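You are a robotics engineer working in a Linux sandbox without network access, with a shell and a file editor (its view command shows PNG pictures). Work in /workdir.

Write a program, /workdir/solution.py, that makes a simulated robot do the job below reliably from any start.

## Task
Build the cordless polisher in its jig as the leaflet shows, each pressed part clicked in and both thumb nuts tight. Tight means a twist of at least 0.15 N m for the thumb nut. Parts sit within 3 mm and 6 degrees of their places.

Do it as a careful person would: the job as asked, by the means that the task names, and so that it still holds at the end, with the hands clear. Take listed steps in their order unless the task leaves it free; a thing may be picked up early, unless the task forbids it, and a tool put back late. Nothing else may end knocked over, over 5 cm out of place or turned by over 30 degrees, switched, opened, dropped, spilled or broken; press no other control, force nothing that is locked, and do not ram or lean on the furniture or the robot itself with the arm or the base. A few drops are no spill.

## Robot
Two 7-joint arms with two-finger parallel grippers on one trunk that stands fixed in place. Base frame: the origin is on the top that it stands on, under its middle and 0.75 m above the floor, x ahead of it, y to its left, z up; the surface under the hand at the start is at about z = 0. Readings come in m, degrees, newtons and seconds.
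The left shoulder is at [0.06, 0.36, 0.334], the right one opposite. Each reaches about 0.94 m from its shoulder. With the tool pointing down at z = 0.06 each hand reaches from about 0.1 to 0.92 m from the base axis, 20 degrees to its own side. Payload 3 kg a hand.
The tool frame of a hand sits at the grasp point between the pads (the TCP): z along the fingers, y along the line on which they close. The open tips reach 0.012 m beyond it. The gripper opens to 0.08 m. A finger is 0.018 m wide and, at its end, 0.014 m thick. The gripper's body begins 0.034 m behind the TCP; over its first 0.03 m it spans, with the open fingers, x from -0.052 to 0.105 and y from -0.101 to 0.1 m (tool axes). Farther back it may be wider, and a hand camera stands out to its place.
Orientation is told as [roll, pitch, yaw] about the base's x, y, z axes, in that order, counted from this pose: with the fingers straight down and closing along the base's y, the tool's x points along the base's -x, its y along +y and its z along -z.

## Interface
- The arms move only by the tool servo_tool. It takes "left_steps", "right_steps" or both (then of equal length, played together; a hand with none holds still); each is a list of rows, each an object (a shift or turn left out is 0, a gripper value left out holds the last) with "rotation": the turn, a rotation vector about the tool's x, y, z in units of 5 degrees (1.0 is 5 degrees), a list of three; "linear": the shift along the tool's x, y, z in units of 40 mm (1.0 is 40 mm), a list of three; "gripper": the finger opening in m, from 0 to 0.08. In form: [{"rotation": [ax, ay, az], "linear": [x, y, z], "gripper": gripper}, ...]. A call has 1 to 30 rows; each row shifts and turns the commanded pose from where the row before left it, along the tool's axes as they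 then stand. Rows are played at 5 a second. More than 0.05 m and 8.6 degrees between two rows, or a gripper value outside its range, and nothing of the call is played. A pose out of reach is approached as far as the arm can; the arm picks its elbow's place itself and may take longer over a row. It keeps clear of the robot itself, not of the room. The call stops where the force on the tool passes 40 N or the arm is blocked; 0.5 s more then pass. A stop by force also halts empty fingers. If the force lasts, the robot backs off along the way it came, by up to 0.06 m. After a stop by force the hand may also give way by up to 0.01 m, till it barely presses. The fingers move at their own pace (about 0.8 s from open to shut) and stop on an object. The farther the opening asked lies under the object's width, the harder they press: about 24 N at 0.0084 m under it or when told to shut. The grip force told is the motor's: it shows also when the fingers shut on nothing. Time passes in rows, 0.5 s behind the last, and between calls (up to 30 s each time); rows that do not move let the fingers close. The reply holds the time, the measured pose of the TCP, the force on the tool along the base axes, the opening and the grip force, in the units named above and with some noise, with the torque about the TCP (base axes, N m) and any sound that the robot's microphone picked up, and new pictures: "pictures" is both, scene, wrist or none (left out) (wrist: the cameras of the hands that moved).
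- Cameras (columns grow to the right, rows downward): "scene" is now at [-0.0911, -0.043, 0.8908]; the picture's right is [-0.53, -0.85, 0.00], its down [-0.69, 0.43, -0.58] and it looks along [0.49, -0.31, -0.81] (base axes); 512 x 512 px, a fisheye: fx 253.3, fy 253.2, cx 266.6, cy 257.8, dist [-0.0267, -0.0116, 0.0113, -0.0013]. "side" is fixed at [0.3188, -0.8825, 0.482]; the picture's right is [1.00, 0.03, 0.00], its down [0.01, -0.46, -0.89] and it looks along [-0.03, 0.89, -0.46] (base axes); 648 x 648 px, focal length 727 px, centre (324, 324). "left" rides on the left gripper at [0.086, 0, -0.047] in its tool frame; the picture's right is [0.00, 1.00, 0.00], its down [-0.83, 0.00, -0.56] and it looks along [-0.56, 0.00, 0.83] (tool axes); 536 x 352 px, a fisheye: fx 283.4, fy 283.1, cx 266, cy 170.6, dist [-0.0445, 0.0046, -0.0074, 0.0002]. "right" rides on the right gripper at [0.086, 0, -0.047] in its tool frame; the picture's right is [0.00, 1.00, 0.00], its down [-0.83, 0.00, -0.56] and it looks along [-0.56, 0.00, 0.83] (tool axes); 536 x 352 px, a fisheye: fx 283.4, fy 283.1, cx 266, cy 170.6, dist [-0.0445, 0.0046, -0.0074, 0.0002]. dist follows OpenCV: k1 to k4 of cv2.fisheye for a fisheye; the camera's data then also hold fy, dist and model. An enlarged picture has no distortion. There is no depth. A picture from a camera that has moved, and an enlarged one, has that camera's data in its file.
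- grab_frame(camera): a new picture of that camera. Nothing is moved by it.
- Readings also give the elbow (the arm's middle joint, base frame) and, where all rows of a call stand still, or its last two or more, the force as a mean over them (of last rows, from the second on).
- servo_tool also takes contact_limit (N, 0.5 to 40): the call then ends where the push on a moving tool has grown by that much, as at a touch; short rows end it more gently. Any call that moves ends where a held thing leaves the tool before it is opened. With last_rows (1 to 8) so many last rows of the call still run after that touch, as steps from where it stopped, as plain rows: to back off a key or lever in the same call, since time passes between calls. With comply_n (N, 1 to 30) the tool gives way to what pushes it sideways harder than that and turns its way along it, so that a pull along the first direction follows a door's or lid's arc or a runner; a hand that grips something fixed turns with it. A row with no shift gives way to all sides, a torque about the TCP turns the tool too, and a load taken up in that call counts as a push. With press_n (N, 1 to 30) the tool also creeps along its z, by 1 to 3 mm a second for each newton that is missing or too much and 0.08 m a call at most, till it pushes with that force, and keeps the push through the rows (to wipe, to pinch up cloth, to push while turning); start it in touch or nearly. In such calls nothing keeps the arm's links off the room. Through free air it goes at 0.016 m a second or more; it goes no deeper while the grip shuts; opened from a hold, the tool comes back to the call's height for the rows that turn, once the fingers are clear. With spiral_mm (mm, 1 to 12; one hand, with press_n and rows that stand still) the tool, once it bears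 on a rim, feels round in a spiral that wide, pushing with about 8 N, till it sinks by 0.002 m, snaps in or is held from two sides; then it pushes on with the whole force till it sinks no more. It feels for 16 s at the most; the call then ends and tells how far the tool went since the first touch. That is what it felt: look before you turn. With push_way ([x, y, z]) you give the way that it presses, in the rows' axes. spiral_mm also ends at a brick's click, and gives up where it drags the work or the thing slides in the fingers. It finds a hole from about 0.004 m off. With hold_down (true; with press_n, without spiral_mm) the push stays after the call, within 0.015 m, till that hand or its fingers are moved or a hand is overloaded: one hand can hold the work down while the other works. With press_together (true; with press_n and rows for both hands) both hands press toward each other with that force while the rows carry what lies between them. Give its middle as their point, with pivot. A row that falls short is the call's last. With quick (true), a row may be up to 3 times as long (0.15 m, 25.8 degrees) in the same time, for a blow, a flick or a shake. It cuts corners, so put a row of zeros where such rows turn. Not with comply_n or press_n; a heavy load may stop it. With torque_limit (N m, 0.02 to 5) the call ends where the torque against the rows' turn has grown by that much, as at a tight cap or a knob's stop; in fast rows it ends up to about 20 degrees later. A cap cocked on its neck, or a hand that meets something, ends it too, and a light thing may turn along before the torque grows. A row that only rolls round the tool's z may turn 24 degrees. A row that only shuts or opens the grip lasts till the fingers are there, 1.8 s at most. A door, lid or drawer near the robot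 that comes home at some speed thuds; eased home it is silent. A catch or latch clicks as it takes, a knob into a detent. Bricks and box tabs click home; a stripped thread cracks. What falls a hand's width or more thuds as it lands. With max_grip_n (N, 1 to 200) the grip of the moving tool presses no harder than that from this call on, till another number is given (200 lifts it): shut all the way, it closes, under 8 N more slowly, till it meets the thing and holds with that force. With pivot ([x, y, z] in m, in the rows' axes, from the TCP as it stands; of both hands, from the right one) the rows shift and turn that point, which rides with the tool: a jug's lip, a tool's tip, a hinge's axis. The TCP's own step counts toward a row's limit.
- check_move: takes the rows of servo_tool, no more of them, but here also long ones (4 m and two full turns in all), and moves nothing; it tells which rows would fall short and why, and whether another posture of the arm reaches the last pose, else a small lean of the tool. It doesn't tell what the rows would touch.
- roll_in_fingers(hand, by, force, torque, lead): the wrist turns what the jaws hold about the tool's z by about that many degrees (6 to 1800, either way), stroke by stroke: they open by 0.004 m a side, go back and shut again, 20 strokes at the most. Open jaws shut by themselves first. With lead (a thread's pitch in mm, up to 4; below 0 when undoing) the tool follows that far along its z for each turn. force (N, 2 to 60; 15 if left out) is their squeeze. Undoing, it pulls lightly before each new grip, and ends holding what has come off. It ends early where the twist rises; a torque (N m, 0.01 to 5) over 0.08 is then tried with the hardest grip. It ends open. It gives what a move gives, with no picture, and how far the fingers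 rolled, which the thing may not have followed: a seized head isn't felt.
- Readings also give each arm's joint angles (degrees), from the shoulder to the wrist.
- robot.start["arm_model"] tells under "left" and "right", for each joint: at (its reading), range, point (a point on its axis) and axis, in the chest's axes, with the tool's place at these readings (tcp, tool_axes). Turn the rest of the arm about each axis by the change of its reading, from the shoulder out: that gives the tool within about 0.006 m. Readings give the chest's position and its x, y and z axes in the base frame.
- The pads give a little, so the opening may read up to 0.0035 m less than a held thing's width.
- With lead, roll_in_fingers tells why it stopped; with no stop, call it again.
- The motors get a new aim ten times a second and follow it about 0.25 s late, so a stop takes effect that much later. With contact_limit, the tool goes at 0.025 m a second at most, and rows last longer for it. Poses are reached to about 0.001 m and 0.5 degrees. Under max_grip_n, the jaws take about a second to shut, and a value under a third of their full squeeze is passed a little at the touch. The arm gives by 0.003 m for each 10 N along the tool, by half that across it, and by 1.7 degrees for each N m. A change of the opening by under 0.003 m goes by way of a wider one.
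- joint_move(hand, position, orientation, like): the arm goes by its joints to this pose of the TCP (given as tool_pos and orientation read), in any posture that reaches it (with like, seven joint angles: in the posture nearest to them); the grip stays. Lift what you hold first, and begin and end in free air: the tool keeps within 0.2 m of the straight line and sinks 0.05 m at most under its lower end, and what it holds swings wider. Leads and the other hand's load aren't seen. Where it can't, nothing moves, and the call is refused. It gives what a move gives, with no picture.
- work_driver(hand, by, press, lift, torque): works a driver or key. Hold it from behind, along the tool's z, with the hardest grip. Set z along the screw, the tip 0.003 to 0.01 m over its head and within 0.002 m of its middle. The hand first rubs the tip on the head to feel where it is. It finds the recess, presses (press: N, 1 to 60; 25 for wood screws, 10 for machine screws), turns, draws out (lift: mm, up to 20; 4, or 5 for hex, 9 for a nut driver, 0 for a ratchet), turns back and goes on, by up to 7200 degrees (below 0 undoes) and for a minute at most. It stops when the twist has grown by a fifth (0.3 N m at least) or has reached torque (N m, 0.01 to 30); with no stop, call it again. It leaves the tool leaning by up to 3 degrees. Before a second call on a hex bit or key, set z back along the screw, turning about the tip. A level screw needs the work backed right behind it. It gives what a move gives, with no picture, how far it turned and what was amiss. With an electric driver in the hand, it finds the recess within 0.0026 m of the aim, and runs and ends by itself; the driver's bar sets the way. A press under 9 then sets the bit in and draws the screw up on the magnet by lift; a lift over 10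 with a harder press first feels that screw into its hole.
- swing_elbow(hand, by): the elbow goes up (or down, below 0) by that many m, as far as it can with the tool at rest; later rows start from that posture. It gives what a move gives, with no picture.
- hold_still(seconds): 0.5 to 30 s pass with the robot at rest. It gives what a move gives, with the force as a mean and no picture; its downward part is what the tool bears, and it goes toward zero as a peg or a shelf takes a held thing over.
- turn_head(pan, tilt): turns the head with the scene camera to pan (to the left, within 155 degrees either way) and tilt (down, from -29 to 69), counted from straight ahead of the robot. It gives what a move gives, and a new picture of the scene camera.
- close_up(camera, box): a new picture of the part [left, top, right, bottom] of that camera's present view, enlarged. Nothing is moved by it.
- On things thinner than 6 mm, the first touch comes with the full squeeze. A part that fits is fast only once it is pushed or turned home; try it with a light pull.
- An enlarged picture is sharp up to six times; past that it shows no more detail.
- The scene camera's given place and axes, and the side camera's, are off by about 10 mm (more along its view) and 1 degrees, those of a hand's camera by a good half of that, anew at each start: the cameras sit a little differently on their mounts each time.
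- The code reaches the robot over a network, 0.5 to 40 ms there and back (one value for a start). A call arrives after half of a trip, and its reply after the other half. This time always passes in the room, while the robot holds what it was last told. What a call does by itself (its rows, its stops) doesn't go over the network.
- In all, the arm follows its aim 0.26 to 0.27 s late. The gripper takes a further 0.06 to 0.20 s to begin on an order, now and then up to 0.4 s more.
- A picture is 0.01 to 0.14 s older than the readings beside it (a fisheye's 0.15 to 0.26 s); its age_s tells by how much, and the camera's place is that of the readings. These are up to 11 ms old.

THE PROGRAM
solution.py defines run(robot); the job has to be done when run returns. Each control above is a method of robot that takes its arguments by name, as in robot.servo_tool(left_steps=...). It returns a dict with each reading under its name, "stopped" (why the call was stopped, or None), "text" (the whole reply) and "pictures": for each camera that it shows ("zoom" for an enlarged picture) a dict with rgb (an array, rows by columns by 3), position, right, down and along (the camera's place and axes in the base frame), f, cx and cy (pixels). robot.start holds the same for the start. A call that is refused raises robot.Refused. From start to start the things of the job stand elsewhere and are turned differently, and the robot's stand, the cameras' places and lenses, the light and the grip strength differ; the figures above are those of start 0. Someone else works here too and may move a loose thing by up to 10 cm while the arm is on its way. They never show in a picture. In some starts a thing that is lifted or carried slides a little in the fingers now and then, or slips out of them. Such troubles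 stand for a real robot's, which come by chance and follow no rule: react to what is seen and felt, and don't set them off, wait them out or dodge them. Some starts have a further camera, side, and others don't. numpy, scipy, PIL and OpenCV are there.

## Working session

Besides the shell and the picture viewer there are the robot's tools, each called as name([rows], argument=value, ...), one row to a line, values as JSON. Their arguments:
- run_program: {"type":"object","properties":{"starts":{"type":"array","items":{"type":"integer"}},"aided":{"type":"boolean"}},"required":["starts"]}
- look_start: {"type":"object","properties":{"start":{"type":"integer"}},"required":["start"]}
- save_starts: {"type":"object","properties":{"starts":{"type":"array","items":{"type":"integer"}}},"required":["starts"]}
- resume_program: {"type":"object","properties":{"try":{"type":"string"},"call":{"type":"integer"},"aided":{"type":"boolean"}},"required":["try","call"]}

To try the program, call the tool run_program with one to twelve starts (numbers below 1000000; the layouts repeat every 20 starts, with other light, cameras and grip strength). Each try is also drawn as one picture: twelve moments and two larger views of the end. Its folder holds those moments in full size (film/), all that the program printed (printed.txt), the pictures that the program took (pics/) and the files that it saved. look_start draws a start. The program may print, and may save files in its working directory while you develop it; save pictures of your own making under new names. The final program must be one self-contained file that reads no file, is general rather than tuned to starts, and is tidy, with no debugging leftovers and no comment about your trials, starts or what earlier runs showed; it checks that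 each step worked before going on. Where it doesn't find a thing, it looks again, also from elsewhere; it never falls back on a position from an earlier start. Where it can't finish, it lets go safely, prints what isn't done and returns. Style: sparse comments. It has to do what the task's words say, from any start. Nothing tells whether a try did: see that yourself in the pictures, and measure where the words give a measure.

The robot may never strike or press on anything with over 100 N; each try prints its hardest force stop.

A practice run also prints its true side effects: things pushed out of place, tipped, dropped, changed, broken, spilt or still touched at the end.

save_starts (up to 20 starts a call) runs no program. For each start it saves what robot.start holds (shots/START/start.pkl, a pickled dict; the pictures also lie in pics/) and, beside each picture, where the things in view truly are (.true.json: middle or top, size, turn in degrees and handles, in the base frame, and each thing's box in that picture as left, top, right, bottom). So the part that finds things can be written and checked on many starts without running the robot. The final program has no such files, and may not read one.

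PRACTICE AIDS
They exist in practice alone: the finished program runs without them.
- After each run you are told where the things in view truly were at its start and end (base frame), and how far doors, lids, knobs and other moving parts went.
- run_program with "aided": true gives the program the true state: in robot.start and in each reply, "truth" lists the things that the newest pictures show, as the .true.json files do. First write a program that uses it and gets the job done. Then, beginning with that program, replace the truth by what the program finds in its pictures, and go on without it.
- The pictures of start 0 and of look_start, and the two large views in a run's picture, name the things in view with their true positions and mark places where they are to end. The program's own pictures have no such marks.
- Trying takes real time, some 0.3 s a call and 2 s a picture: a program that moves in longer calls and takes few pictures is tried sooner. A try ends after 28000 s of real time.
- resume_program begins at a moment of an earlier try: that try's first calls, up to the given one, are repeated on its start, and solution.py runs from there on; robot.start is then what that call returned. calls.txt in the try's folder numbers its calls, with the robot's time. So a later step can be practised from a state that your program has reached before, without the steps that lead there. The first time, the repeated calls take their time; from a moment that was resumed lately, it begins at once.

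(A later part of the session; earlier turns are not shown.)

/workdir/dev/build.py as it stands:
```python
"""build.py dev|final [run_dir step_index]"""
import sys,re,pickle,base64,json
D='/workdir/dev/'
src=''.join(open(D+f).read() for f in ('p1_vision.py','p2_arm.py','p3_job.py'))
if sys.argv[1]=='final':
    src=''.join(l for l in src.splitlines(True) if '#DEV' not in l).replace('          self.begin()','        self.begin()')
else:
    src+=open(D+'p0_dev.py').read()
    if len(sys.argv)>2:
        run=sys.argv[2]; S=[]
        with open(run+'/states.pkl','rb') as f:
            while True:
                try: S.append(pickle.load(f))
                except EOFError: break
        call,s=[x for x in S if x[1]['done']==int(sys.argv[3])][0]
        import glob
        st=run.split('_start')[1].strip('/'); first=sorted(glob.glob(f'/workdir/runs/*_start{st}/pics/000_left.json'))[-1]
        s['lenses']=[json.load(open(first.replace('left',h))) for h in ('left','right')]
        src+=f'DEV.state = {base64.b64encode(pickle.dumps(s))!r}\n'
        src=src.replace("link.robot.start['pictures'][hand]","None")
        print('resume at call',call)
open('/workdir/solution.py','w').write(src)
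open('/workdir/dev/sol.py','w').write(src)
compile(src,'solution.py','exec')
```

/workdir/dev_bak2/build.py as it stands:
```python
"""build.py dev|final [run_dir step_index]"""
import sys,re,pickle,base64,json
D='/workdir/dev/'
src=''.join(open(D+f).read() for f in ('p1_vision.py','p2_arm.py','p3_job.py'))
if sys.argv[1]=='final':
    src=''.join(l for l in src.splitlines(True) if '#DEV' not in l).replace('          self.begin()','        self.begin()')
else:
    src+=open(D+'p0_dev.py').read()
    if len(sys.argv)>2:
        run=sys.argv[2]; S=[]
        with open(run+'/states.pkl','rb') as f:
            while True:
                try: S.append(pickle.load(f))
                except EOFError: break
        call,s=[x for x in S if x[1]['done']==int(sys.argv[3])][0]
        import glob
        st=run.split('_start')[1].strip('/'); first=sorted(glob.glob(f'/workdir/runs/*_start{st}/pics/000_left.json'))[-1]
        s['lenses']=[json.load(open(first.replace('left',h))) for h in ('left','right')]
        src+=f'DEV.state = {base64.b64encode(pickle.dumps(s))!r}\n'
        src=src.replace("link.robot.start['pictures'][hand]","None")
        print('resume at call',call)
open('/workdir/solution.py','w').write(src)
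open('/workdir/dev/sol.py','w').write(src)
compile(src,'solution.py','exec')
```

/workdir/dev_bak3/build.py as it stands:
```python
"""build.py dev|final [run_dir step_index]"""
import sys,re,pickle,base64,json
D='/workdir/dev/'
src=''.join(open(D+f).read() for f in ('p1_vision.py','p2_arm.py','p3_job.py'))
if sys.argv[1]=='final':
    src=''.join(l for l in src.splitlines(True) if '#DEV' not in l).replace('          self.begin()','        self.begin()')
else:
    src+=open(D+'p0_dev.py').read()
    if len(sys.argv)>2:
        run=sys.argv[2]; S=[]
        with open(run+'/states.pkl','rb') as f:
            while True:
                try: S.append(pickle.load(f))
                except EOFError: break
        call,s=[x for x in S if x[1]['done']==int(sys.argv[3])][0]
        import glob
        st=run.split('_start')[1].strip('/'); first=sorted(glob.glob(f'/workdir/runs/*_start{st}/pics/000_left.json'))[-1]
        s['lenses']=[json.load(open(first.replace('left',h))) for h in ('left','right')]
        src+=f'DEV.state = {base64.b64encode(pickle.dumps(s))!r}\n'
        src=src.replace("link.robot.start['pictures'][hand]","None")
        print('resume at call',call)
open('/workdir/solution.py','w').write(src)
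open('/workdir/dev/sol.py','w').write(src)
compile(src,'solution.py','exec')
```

View /tmp/s1.png

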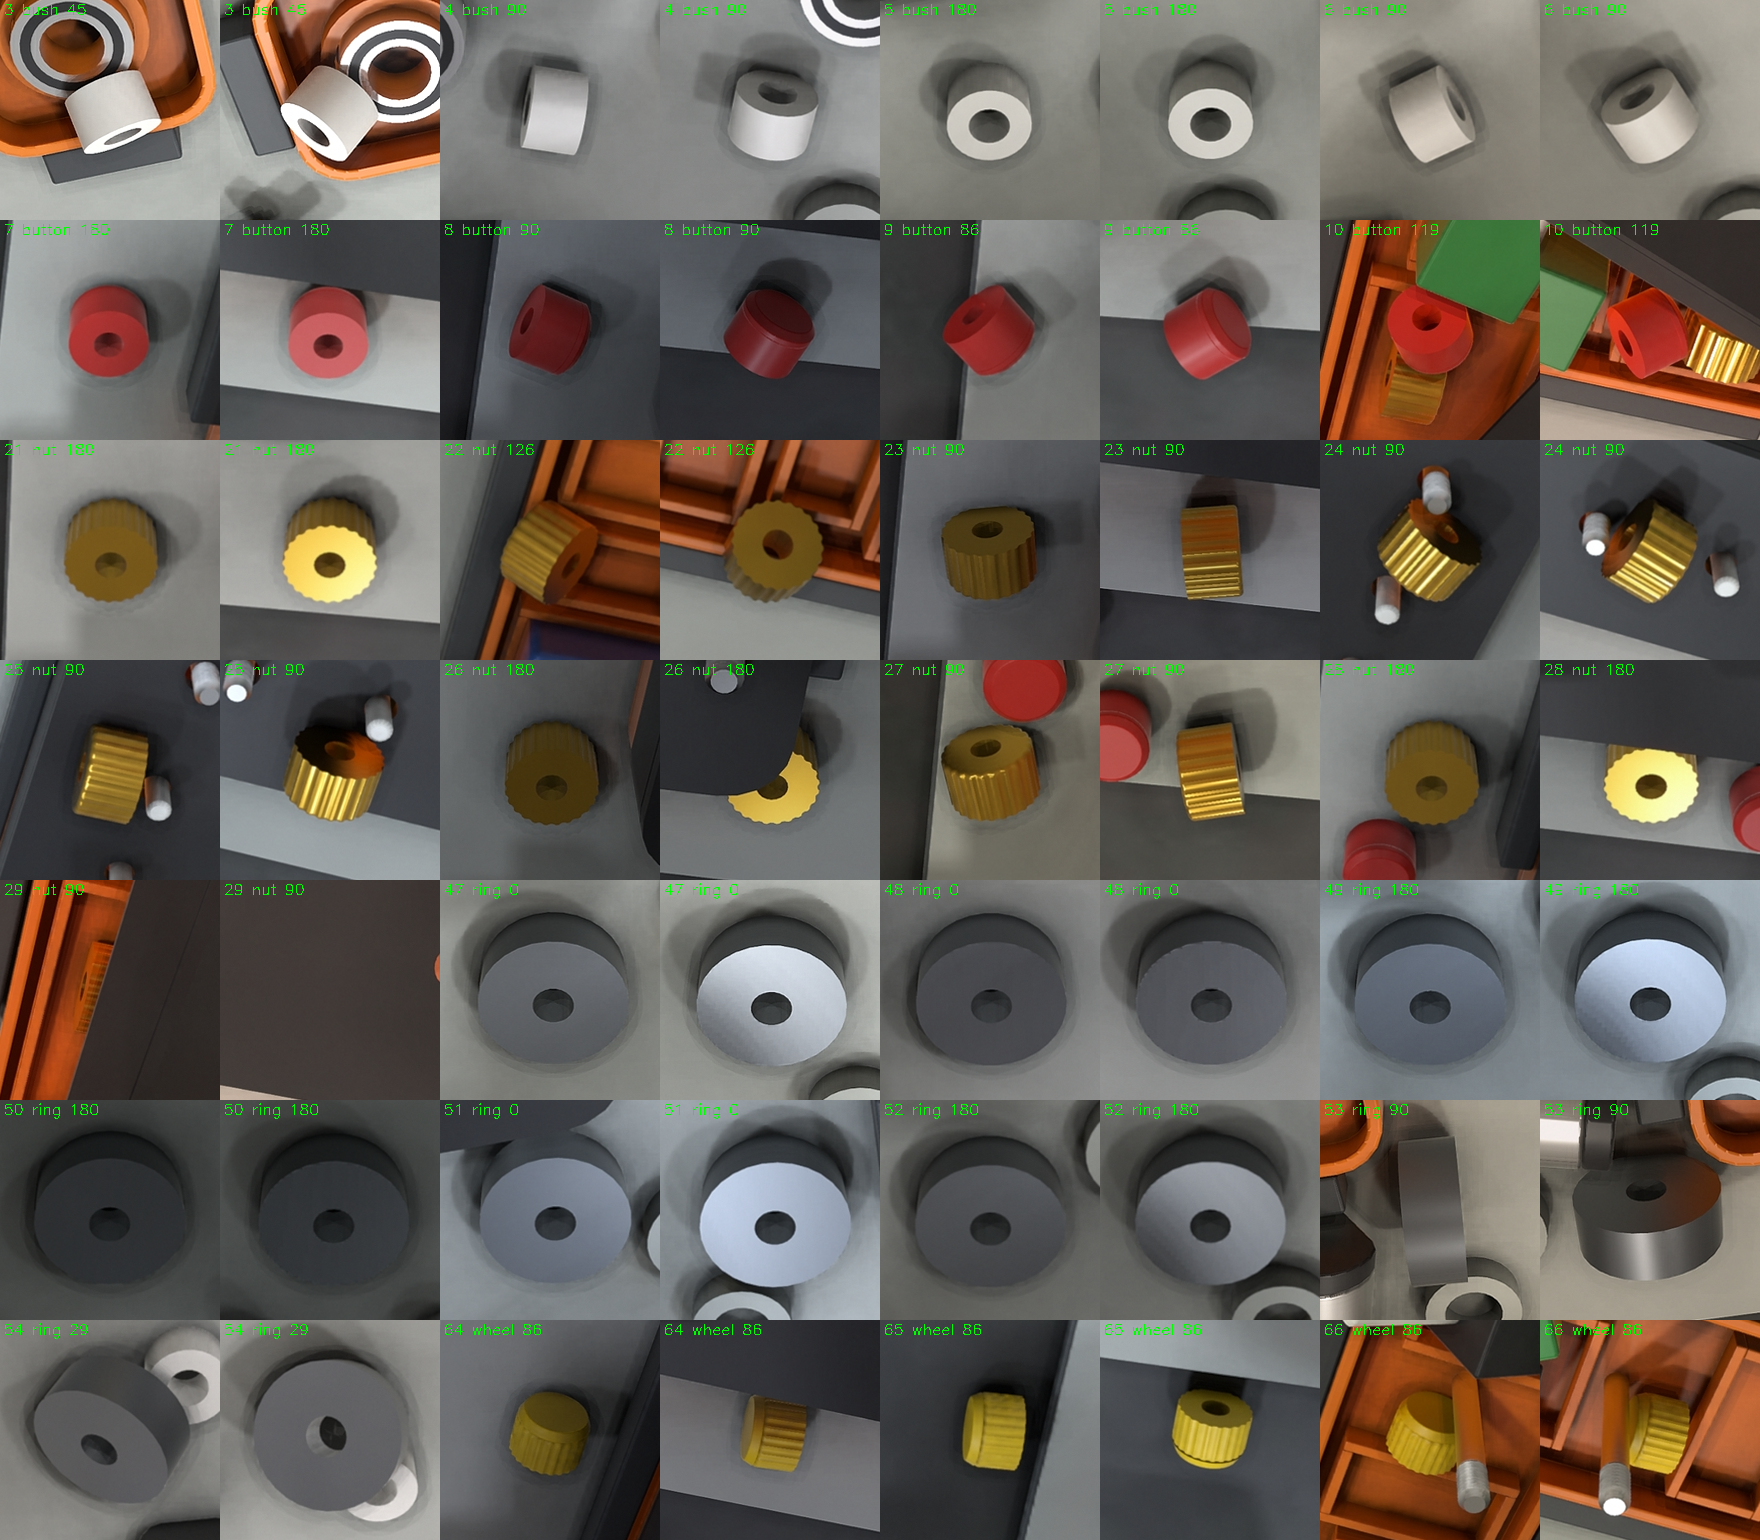

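```bash
cd /workdir; ls; wc -l dev/*.py; python dev/build.py dev; cat dev/p1_vision.py
```

```text
dev
dev_bak1
dev_bak2
dev_bak3
pics
runs
shots
solution.py
start0
    52 dev/ba.py
    66 dev/base.py
    24 dev/build.py
     8 dev/ed.py
     5 dev/exp.py
    93 dev/head_old.py
    31 dev/kin.py
    74 dev/mech.py
    13 dev/mont.py
    44 dev/opt.py
    50 dev/p0_dev.py
   512 dev/p1_vision.py
   228 dev/p2_arm.py
   771 dev/p3_job.py
  1561 dev/sol.py
    29 dev/stats.py
    42 dev/tv.py
  3603 total
"""Builds the cordless polisher. Lengths are in mm and angles in degrees, in the base frame."""
import time
from dataclasses import dataclass
from itertools import permutations, product

import cv2
import numpy as np
from scipy.spatial.transform import Rotation as Rot

UP = np.array([0.0, 0.0, 1.0])
DOWN = np.diag([-1.0, 1.0, -1.0])
CAMERA_AT = np.array([86.0, 0.0, -47.0])
CAMERA_AXES = np.array([[0, 1, 0], [-0.8262, 0, -0.5633], [-0.5633, 0, 0.8262]]).T


# ---------------------------------------------------------------- geometry

def rot(axes, angles):
    return Rot.from_euler(axes, angles, degrees=True).as_matrix()


def pose(position, axes=np.eye(3)):
    T = np.eye(4)
    T[:3, :3], T[:3, 3] = axes, position
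    return T


def flat(position, yaw=0.0):
    return pose(position, rot('z', yaw))


def apply(T, points):
    return np.asarray(points, float) @ T[:3, :3].T + T[:3, 3]


def moved(T, shift):
    return pose(T[:3, 3] + shift, T[:3, :3])


def at_height(T, z):
    return moved(T, (z - T[2, 3]) * UP)


def tilt(T):
    return np.degrees(np.arccos(np.clip(T[2, 2], -1, 1)))


def heading(T):
    return np.degrees(np.arctan2(T[1, 0], T[0, 0]))


def nudged(T, x, axes=np.eye(3)):
    turn = Rot.from_rotvec(axes @ np.radians(x[3:6])).as_matrix()
    return pose(T[:3, 3] + axes @ x[:3], turn @ T[:3, :3])


def wrap(angle, period=360):
    return (angle + period / 2) % period - period / 2


def outline(length, width, corner, z, u=0.0):
    """A rounded rectangle, counter-clockwise."""
    a = np.radians(np.linspace(0, 90, 13) + np.arange(0, 360, 90)[:, None])
    mid = np.array([[1, 1], [-1, 1], [-1, -1], [1, -1]]) * [length / 2 - corner, width / 2 - corner]
    x, y = mid[:, :1] + corner * np.cos(a), mid[:, 1:] + corner * np.sin(a)
    return np.c_[x.ravel() + u, y.ravel(), np.full(a.size, float(z))]


def circle(radius, z, u=0.0):
    return outline(2 * radius, 2 * radius, radius, z, u)


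def lathe(*profile, u=0.0):
    return np.vstack([circle(r, z, u) for r, z in profile])


def block(length, width, height, corner, fillet):
    levels = [(fillet, 0), (0.3 * fillet, 0.3 * fillet), (0, fillet)]
    levels += [(inset, height - z) for inset, z in levels]
    return np.vstack([outline(length - 2 * i, width - 2 * i, max(corner - i, 0.01), z) for i, z in levels])


def trace(loop, step=None, count=None, measure=None):
    """Evenly spaced points and directions along a closed line."""
    measure = loop if measure is None else measure
    lengths = np.linalg.norm(np.roll(measure, -1, 0) - measure, axis=1)
    ends = np.cumsum(lengths)
    count = count or max(20, int(ends[-1] / step))
    at = (np.arange(count) + 0.5) * ends[-1] / count
    i = np.searchsorted(ends, at)
    side = (np.roll(loop, -1, 0) - loop)[i]
    points = loop[i] + side * (1 - (ends[i] - at) / lengths[i])[:, None]
    return np.c_[points, side / np.linalg.norm(side, axis=1)[:, None]]


def fill(length, width, z, u=0.0, step=2.0):
    x, y = (np.linspace(-s / 2, s / 2, int(s / step) + 2) for s in (length, width))
    return np.array([[a + u, b, z] for a in x for b in y])


def band(inner, outer, z):
    return np.vstack([trace(circle(r, z), count=24)[:, :3] for r in np.linspace(inner, outer, 3)])


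# ---------------------------------------------------------------- what things look like

class Shape:
    """Convex solids give silhouettes, lines are sharp edges, rims and face serve the coarse search."""

    def __init__(self, solids=(), lines=(), rims=(), face=None, colour=None, period=0, tint=None, pin=False):
        self.pin = pin
        self.solids, self.face, self.colour, self.period, self.tint = solids, face, colour, period, tint
        step = 3.0 if tint is not None else 1.5
        self.lines = np.vstack([trace(line, step) for line in lines] + [np.zeros((0, 6))])
        self.rims = [trace(rim, 1.0) for rim in rims]

    def edges(self, view, T):
        found = [self.lines]
        for solid in self.solids:
            uv = view.project(apply(T, solid))
            hull = cv2.convexHull(uv.astype(np.float32), returnPoints=False)[:, 0]
            count = int(np.clip(np.ptp(solid, axis=0).sum() * 1.3, 40, 200))
            edges = trace(solid[hull], count=count, measure=uv[hull])
            found.append(edges[edges[:, 2] > solid[0, 2] + 0.1] if self.pin else edges)
        return np.vstack(found)


POCKETS = {'motor': (63, 44, 28), 'speed': (0, 18, 36), 'switch': (-27, 16, 24), 'battery': (-78, 68, 38)}
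SPINDLE_U, STUD_US = 110.0, (31.0, -124.0)
HOLES = [(SPINDLE_U, 4.6), (STUD_US[0], 3.45), (0.0, 3.45), (-27.0, 3.45), (STUD_US[1], 3.45)]
RIM_Z, FLOOR_Z, LID_Z, STUD_Z = 13.0, 4.0, 37.0, 47.1


def housing_shape():
    """The wall tops of the lower shell; each line has its brighter side on the left."""
    lines = [outline(274.4, 56.4, 13, RIM_Z), outline(267.6, 49.3, 9, RIM_Z - 0.3)[::-1],
             circle(16.5, 10, SPINDLE_U), circle(13.25, 10, SPINDLE_U)[::-1]]
    for u, length, width in POCKETS.values():
        lines += [outline(length + 5.7, width + 5.7, 0.1, 11, u),
                  outline(length + 0.85, width + 0.85, 0.1, 11, u)[::-1]]
    return Shape(lines=lines, period=360, tint=np.array([1.0, 0.0, -0.4]))


def can(radius, start, end):
    """A lying cylinder with flats above and below."""
    a = np.radians(np.arange(0, 360, 7.5))
    return np.vstack([np.c_[a * 0 + u, radius * np.cos(a), np.clip(11 + radius * np.sin(a), 0.2, 21.8)]
                      for u in (start, end)])


def rod(radius, bottom, top, end_radius, chamfer):
    return lathe((radius, bottom), (radius, top - chamfer), (end_radius, top))


def pin_shape(radius, bottom, top, end_radius, chamfer):
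    return Shape([rod(radius, bottom, top, end_radius, chamfer)], [circle(end_radius, top)], pin=True)


HOUSING = housing_shape()
SPINDLE_PIN = pin_shape(4, 50, 62.3, 2.45, 1.3)
STUD_PIN = pin_shape(3, 38, STUD_Z, 1.95, 2)
STEM_PIN = pin_shape(2.8, 38, 47, 2.1, 0.7)
PLATE_PIN = Shape([lathe((24.9, 65), (24.9, 71.2)), rod(3.9, 71, 77, 2.9, 1)])
HOLE = Shape(rims=[circle(3.7, 24)], face=band(0.5, 2.2, 24), colour='black')
SHAPES = {
    'bearing': Shape([lathe((13, 0), (13, 11.1))], [circle(r, 11.1) for r in (11, 8.7, 6.85)],
                     [circle(r, 11) for r in (13, 11, 8.8, 6.9)], band(7.5, 12.5, 11), 'grey'),
    'spindle': Shape([rod(4, 15.9, 58, 2.45, 1.3)], [circle(2.45, 58)], [circle(12.6, 16), circle(3.8, 57.5)],
                     band(6, 11, 16), 'brass'),
    'bush': Shape([lathe((9, 0), (9, 11.8))], [circle(4.35, 11.8), circle(9, 11.8)], [circle(9, 12), circle(4.4, 12)],
                  band(5.3, 8.2, 12), 'white'),
    'motor': Shape([can(13.9, -21.7, 21.6), can(13.75, -21.7, -15.5)], [outline(37.1, 19.6, 0.1, 21.8, 3.05)],
                   [outline(37.1, 19.6, 0.1, 21.8, 3.05), outline(6.2, 19, 0.1, 21.8, -18.6)],
                   fill(2.5, 13, 21.8, -18.8), 'black', 360),
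    'switch': Shape([block(15.9, 23.8, 19.9, 1, 0.85), rod(2.8, 20, 43, 2.1, 0.7)], [], [outline(16, 24, 0.8, 19.7)],
                    fill(13, 21, 20), 'black', 180),
    'speed': Shape([block(17.9, 35.8, 22, 1.1, 1), rod(2.8, 22, 43, 2.1, 0.7)], [], [outline(18, 36, 0.8, 21.7)],
                   fill(15, 33, 22), 'green', 180),
    'battery': Shape([block(67.6, 37.7, 19.8, 2.9, 2.1)], [], [outline(67.2, 37.2, 2.5, 19.2)],
                     fill(64, 34, 20, step=4), 'blue', 180),
    'lid': Shape([block(274, 56, 24, 12.7, 0.5)], [circle(r, 24, u) for u, r in HOLES], [],
                 fill(250, 44, 24, step=10), 'black', 360),
    'nut': Shape([rod(9.75, 0, 12.1, 9.25, 0.5)], [circle(3.3, 12.1)], [circle(9.5, 12), circle(3.2, 12)],
                 band(4.2, 8.5, 12), 'brass'),
    'button': Shape([rod(8.4, 0.3, 12.4, 6.8, 1.5)], [circle(6.8, 12.4)], [circle(8.2, 11)], band(1.5, 6.2, 12), 'red'),
    'wheel': Shape([rod(8, 0.2, 11, 7.05, 2.1)], [], [circle(7.5, 10.5)], band(1.5, 6, 11), 'yellow'),
    'ring': Shape([lathe((16, 0), (16, 12))], [circle(4.3, 12), circle(16, 12)], [circle(16, 12), circle(4.3, 12)],
                  band(6, 14.5, 12), 'grey'),
    'plate': Shape([lathe((24.9, 15.1), (24.9, 21.2)), rod(3.9, 21, 27, 2.9, 1)], [], [circle(25, 21)],
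                   band(8, 23, 21), 'blue'),
    'pad': Shape([lathe((25.5, 0), (25.5, 8), (27.9, 18.5), (25.1, 22.3))], [circle(25.1, 22.3)], [circle(27.5, 19)],
                 band(5, 24, 22), 'yellow'),
}
HUES = {'red': (0, 14), 'orange': (21, 10), 'brass': (43, 15), 'yellow': (50, 12), 'green': (125, 35),
        'blue': (220, 25)}


def likeness(rgb, colour):
    """How well colours (1 = the mat) match a named colour, from 0 to 1."""
    hue, saturation, value = np.moveaxis(cv2.cvtColor(rgb.astype(np.float32), cv2.COLOR_RGB2HSV), -1, 0)
    if colour in HUES:
        middle, spread = HUES[colour]
        glare = np.clip((value - 1.25) / 0.15, 0, 1) * (saturation < 0.3)
        tinted = np.clip((saturation - 0.12) / 0.25, 0, 1) * np.clip(2 - abs(wrap(hue - middle)) / spread * 1.3, 0, 1)
        return np.maximum(tinted, 0.45 * glare * (colour == 'brass'))
    plain = np.clip((0.42 - saturation * np.minimum(1, value / 0.4)) / 0.2, 0, 1)
    if colour == 'black':
        return plain * np.clip((0.85 - value) / 0.3, 0, 1)
    return plain * np.clip((value - 0.6) / 0.4, 0, 1) if colour == 'white' else plain


# ---------------------------------------------------------------- pictures

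def sample(image, uv):
    uv = np.clip(uv, -5, 5000).astype(np.float32)
    return cv2.remap(image, uv[..., 0], uv[..., 1], cv2.INTER_LINEAR, borderMode=cv2.BORDER_REPLICATE)


def to_pixels(lens, d):
    x, y, z = d[..., 0], d[..., 1], d[..., 2]
    if lens.get('model') == 'fisheye':
        r = np.hypot(x, y) + 1e-9
        t = np.arctan2(r, z)
        scale = t * (1 + sum(k * t ** (2 * i + 2) for i, k in enumerate(lens['dist']))) / r
    else:
        scale = 1 / np.maximum(z, 1.0)
    return np.stack([lens['cx'] + lens['f'] * scale * x, lens['cy'] + lens.get('fy', lens['f']) * scale * y], -1)


class View:
    """A picture with its camera. `mount` corrects the camera's place and axes, `white` is the mat's colour."""

    def __init__(self, picture, tcp=None, mount=np.zeros(6), white=None):
        self.lens = picture
        axes = Rot.from_matrix(np.stack([picture[k] for k in ('right', 'down', 'along')], 1)).as_matrix()
        self.tool = None if tcp is None else pose(tcp, axes @ CAMERA_AXES.T)
        self.given = pose(np.array(picture['position']) * 1000 if tcp is None else apply(self.tool, CAMERA_AT), axes)
        self.remount(mount)
        self.white = white
        self.image = cv2.GaussianBlur(np.sqrt(picture['rgb'].astype(np.float32) / 255), (0, 0), 1.0)
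        self.noise = float(np.median(np.linalg.norm(np.diff(self.image, axis=1), axis=2)))

    def remount(self, mount):
        self.camera = nudged(self.given, mount, self.given[:3, :3])

    def project(self, points):
        return to_pixels(self.lens, (points - self.camera[:3, 3]) @ self.camera[:3, :3])

    def holds(self, uv, margin=2):
        return ((uv > margin) & (uv < np.array(self.image.shape[1::-1]) - 1 - margin)).all(-1)

    def scale(self, point):
        return self.lens['f'] / max((point - self.camera[:3, 3]) @ self.camera[:3, 2], 20)

    def colours(self, points):
        uv = self.project(points)
        uv = uv[self.holds(uv)]
        return sample(self.image, uv[None])[0] ** 2 if len(uv) else np.zeros((0, 3))

    def share(self, points, colour):
        rgb = self.colours(points)
        return float(likeness(rgb[None] / self.white, colour).mean()) if len(rgb) else 0.0

    def plan(self, corner, size, z, density):
        """The picture laid flat on the plane at height z, and where it has data."""
        x, y = np.meshgrid(corner[0] + np.arange(size) / density, corner[1] + np.arange(size) / density)
        uv = self.project(np.stack([x, y, np.full_like(x, z)], -1))
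        blur = 0.4 * self.scale(np.r_[corner + size / density / 2, z]) / density
        image = cv2.GaussianBlur(self.image, (0, 0), min(blur, 4)) if blur > 1 else self.image
        return sample(image, uv), self.holds(uv).astype(np.float32)


# ---------------------------------------------------------------- fitting shapes to edges

class Match:
    """For each edge point of a shape, the nearest picture edge across it."""

    def __init__(self, view, shape, T, reach):
        edges = shape.edges(view, T)
        self.view, self.scale = view, view.scale(T[:3, 3] + 10 * T[:3, 2])
        reach = max(reach * self.scale, 2.0)
        uv = view.project(apply(T, edges[:, :3]))
        inside = view.holds(uv, reach + 2)
        self.seen = inside.mean()
        self.points, uv = edges[inside, :3], uv[inside]
        along = view.project(apply(T, self.points + 0.1 * edges[inside, 3:])) - uv
        along /= np.linalg.norm(along, axis=1, keepdims=True) + 1e-12
        self.normal = along[:, ::-1] * [1, -1]
        self.target, self.weight = uv, np.zeros(len(uv))
        if not len(uv):
            return
        s = np.arange(-np.ceil(reach) - 1, np.ceil(reach) + 1.01, 0.5)
        line = uv[:, None] + s[None, :, None] * self.normal[:, None]
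        strip = sum(sample(view.image, line + k * along[:, None]) for k in (-2, 0, 2)) / 3
        slope, s = strip[:, 2:] - strip[:, :-2], s[1:-1]
        slope = np.linalg.norm(slope, axis=2) if shape.tint is None else slope @ shape.tint
        a, b, c = slope[:, :-2], slope[:, 1:-1], slope[:, 2:]
        merit = ((b >= a) & (b > c)) * np.sqrt(np.maximum(b, 0)) * np.exp(-0.5 * (s[1:-1] / (0.6 * reach)) ** 2)
        best = np.arange(len(uv)), merit.argmax(1)
        a, b, c = a[best], b[best], c[best]
        shift = s[1:-1][best[1]] + 0.25 * (a - c) / np.minimum(a - 2 * b + c, -1e-9)
        self.weight = (merit[best] > 0) * np.clip(b / (2 * view.noise + 0.003) - 0.7, 0, 1)
        self.target = uv + np.where(self.weight > 0, shift, 0)[:, None] * self.normal

    def errors(self, T):
        """Distances from the edges, in units of what a good fit may leave."""
        off = ((self.view.project(apply(T, self.points)) - self.target) * self.normal).sum(1)
        return off / np.hypot(0.5, 0.12 * self.scale)

    def fit(self):
        return self.weight.sum() / max(len(self.weight), 1) * self.seen

    def support(self, T):
        return self.weight * np.clip(2.5 - abs(self.errors(T)), 0, 1)


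def solve(errors, weights, x, spread, soft):
    """A few robust Gauss-Newton steps; `spread` is how far each parameter is expected to lie from zero."""
    free = np.flatnonzero(spread)
    prior = np.diag(1.0 / np.asarray(spread, float)[free] ** 2)
    x = x.copy()
    for _ in range(3):
        e = errors(x)
        J = np.stack([(errors(x + 0.01 * np.eye(len(x))[i]) - e) / 0.01 for i in free], 1)
        w = weights / (1 + (e / soft) ** 2)
        x[free] -= np.linalg.solve(J.T @ (J * w[:, None]) + prior, J.T @ (w * e) + prior @ x[free])
    return x


def fit(views, shape, T, spread, reaches=(2.5, 1.8, 1.2, 0.8, 0.5, 0.5), axes=np.eye(3)):
    """Moves a shape onto the edges in the views. Gives its pose and the share of its edges that were found."""
    x = np.zeros(6)
    for reach in reaches:
        matches = [Match(view, shape, nudged(T, x, axes), reach) for view in views]
        if max(m.seen for m in matches) < 0.15:
            return T, 0.0
        x = solve(lambda x: np.concatenate([m.errors(nudged(T, x, axes)) for m in matches]),
                  np.concatenate([m.weight for m in matches]), x, spread, 1 + 2 * (reach - 0.5))
    T = nudged(T, x, axes)
    return T, float(np.concatenate([m.support(T) for m in matches]).mean())


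def calibrate(views, poses, z=None):
    """Finds a hand camera's mount together with the housing, from the housing's pose in each single view."""
    T = flat(np.mean([p[:3, 3] for p in poses], 0), heading(poses[0]))
    T[2, 3] = T[2, 3] if z is None else z
    x, spread = np.zeros(12), [6, 6, 6, 0.8, 0.8, 0.8, 50, 50, 8 * (z is None), 0, 0, 20]
    for view in views:
        view.remount(x[:6])
    for reach in (0.8, 1.5, 1.0, 0.7, 0.5, 0.5):
        matches = [Match(view, HOUSING, p, reach) for view, p in zip(views, poses)]

        def errors(x):
            for view in views:
                view.remount(x[:6])
            return np.concatenate([m.errors(nudged(T, x[6:])) for m in matches])
        for soft in (1000, 5, 1) if not x.any() else (1,):
            x = solve(errors, np.concatenate([m.weight for m in matches]), x, spread, soft)
        errors(x)
        poses = [nudged(T, x[6:])] * len(views)
    return x[:6], poses[0], [float(m.support(poses[0]).mean()) for m in matches]


# ---------------------------------------------------------------- searching

def stamp(points, values, yaw, density, half):
    kernel = np.zeros((2 * half + 1, 2 * half + 1), np.float32)
    i, j = np.round(points[:, :2] @ rot('z', yaw)[:2, :2].T * density).astype(int).T + half
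    np.add.at(kernel, (j, i), values)
    return kernel


def peaks(score, count, apart):
    tops = score == cv2.dilate(score, np.ones((apart, apart), np.uint8))
    j, i = np.nonzero(tops & (score > 0))
    order = np.argsort(-score[j, i])[:count]
    return zip(j[order], i[order])


def scan(view, shape, middle, reach, count=4):
    """Likely poses of a part standing within reach of `middle`, at that height, best first."""
    radius = max(np.hypot(*rim[:, :2].T).max() for rim in shape.rims)
    density = 1.5 if reach < 50 or radius < 20 and not shape.period else 0.8
    half, size = int(radius * density) + 2, int(2 * (reach + radius) * density)
    corner = middle[:2] - size / density / 2
    fields = {}
    for z in {rim[0, 2] for rim in shape.rims}:
        image, valid = view.plan(corner, size, middle[2] + z, density)
        gx, gy = (cv2.Sobel(image, -1, *d, scale=0.125) for d in ((1, 0), (0, 1)))
        gain = valid / ((gx * gx + gy * gy).sum(2) + 0.02 ** 2)
        fields[z] = (gy * gy - gx * gx).sum(2) * gain, -2 * (gx * gy).sum(2) * gain
    image, valid = view.plan(corner, size, middle[2] + shape.face[0, 2], density)
    colour = likeness(image ** 2 / view.white, shape.colour) * valid
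    yaws = np.arange(0, shape.period, min(10, 120 / radius / density)) if shape.period else [0.0]
    best, best_yaw = np.zeros((size, size), np.float32), np.zeros((size, size))

    def gather(field, points, values, yaw):
        return cv2.filter2D(field, -1, stamp(points, values, yaw, density, half), borderType=cv2.BORDER_CONSTANT)
    for yaw in yaws:
        score = 0
        for z, (cos, sin) in fields.items():
            rims = [rim for rim in shape.rims if rim[0, 2] == z]
            weight = np.concatenate([np.full(len(rim), 1 / len(rim) / len(shape.rims)) for rim in rims])
            rims = np.vstack(rims)
            twice = 2 * (np.arctan2(rims[:, 4], rims[:, 3]) + np.radians(yaw))
            score = score + gather(cos, rims, weight * np.cos(twice), yaw) + gather(sin, rims, weight * np.sin(twice), yaw)
        score *= 0.15 + gather(colour, shape.face, 1 / len(shape.face), yaw)
        best_yaw[score > best] = yaw
        best = np.maximum(best, score)
    return [flat(np.r_[corner + np.array([i, j]) / density, middle[2]], best_yaw[j, i])
            for j, i in peaks(best, count, 9)]


def lid_guesses(view, middle, reach):
    """Poses of the top shell that put its holes on dark spots."""
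    spots = np.array([T[:3, 3] for T in scan(view, HOLE, middle, reach + 130, 14)]).reshape(-1, 3)
    holes = np.array([[u, 0, 0] for u, _ in HOLES])
    guesses = []
    for a, b in permutations(spots, 2):
        for i, j in ((0, 1), (1, 2), (2, 3), (1, 3), (3, 4)):
            span = holes[i, 0] - holes[j, 0]
            if abs(np.linalg.norm(a - b) - span) < 1 + 0.04 * span:
                way = (a - b) / np.linalg.norm(a - b)
                T = flat((a + b - way * (holes[i, 0] + holes[j, 0])) / 2, np.degrees(np.arctan2(way[1], way[0])))
                off = np.linalg.norm(apply(T, holes)[:, None] - spots, axis=2).min(1)
                guesses.append((np.clip(1.3 - off / 4, 0, 1).sum() + view.share(apply(T, SHAPES['lid'].face), 'black'), T))
    return [T for _, T in sorted(guesses, key=lambda g: -g[0])[:4]]


def appearance(view, kind, T):
    """How well the colours at a pose suit a part."""
    shape = SHAPES[kind]
    suit = min(1.0, view.share(apply(T, shape.face), shape.colour) / 0.5)
    if kind == 'motor':
        top = apply(T, fill(30, 12, 22, 4))
        suit *= view.share(top, 'grey') - 0.5 * view.share(top, 'black')
    return suit


def find(view, kind, middle, reach, expected=None):
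    """Candidates for a part near `middle` as (merit, pose), best first."""
    shape = SHAPES[kind]
    guesses = lid_guesses(view, middle, reach) if kind == 'lid' else scan(view, shape, middle, reach)
    found = []
    for T in guesses + ([] if expected is None else [expected]):
        if appearance(view, kind, T) > 0.3:
            T, support = fit([view], shape, T, [5, 5, 0, 0, 0, 8 if shape.period else 0])
            seen = Match(view, shape, T, 0.5).seen
            found.append((support * appearance(view, kind, T) * min(1, seen / (0.5 if kind == 'lid' else 0.95)), T))
    return sorted(found, key=lambda f: -f[0])


def find_in_space(views, kind, middles, reach, expected=()):
    """Candidates for a part that may stand at any height and lean, from two views, as (merit, pose)."""
    shape, found = SHAPES[kind], []
    top, turn = shape.face[0, 2] * UP, 8 * bool(shape.period)

    def promising(poses, count):
        rated = [(min(appearance(view, kind, T) * Match(view, shape, T, 1.5).fit() for view in views), T) for T in poses]
        return sorted(rated, key=lambda start: -start[0])[:count]

    def judged(T, lean):
        T, support = fit(views, shape, T, [5, 5, 5, lean, lean, turn])
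        return support * min(appearance(view, kind, T) for view in views), T
    starts = promising(expected, 2)
    for view, middle in product(views, middles):
        for T in lid_guesses(view, middle, reach) if kind == 'lid' else scan(view, shape, middle, reach):
            ray = T[:3, 3] + top - view.camera[:3, 3]
            starts += promising([moved(T, ray * rise / ray[2]) for rise in range(-9, 19, 3)], 1)
    for _, T in sorted(starts, key=lambda start: -start[0])[:10]:
        tries = [judged(T, 0), judged(T, 10)]
        if max(merit for merit, _ in tries + found) < 0.8:
            leans = [rot('ZY', [a, 22]) @ rot('z', -a) for a in range(0, 360, 60)]
            tries += [judged(pose(T[:3, 3] + top - lean @ top, lean @ T[:3, :3]), 10) for lean in leans]
        found.append(max(tries, key=lambda t: t[0] + 0.04 * (tilt(t[1]) < 0.1)))
    return sorted(found, key=lambda f: -f[0])


def find_housing(view, guess, reach=35, density=1.2):
    """The housing's pose in one view of a hand camera, trying both ends, and how well it fits."""
    size, half = int(2 * (145 + reach) * density), int(145 * density)
    corner = guess[:2, 3] - size / density / 2
    lines, tries = HOUSING.lines, []
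    for dz in (-12, -6, 0, 6, 12):
        image, valid = view.plan(corner, size, guess[2, 3] + 12 + dz, density)
        gx, gy = (np.tanh(cv2.Sobel((image @ HOUSING.tint).astype(np.float32), -1, *d) * 4) * valid
                  for d in ((1, 0), (0, 1)))
        for yaw in heading(guess) + np.r_[-4.5:4.6:1.5, 175.5:184.6:1.5]:
            tx, ty = (lines[:, 3:5] @ rot('z', yaw)[:2, :2].T).T
            score = sum(cv2.matchTemplate(g, stamp(lines, v, yaw, density, half), cv2.TM_CCORR)
                        for g, v in ((gx, -ty), (gy, tx)))
            _, top, _, at = cv2.minMaxLoc(score)
            tries.append((top, flat(np.r_[corner + (np.array(at) + half) / density, guess[2, 3] + dz], yaw)))
    fits = [fit([view], HOUSING, T, [5, 5, 8, 1, 1, 3], (1.8, 1.5, 1.2, 0.8, 0.5))
            for _, T in sorted(tries, key=lambda t: -t[0])[:3]]
    return max(fits, key=lambda f: f[1])


def spot_housing(view):
    """The rough pose of the long orange shell in a head picture, or None."""
    corner, density = np.array([0.0, -500.0]), 0.5
    image, valid = view.plan(corner, 500, 17, density)
    rgb = image ** 2
    mask = (likeness(rgb / np.median(rgb, axis=(0, 1)) * np.median(rgb), 'orange') * valid > 0.75).astype(np.uint8)
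    mask = cv2.morphologyEx(mask, cv2.MORPH_CLOSE, np.ones((3, 3), np.uint8))
    found = []
    for contour in cv2.findContours(mask, cv2.RETR_EXTERNAL, cv2.CHAIN_APPROX_SIMPLE)[0]:
        middle, sides, angle = cv2.minAreaRect(contour)
        misfit = abs(max(sides) / density - 278) / 40 + abs(min(sides) / density - 62) / 25
        if misfit < 1.3 and cv2.contourArea(contour) > 0.65 * sides[0] * sides[1]:
            found.append((misfit, flat(np.r_[corner + np.array(middle) / density, 5], angle + 90 * (sides[0] < sides[1]))))
    return min(found, key=lambda f: f[0])[1] if found else None
```

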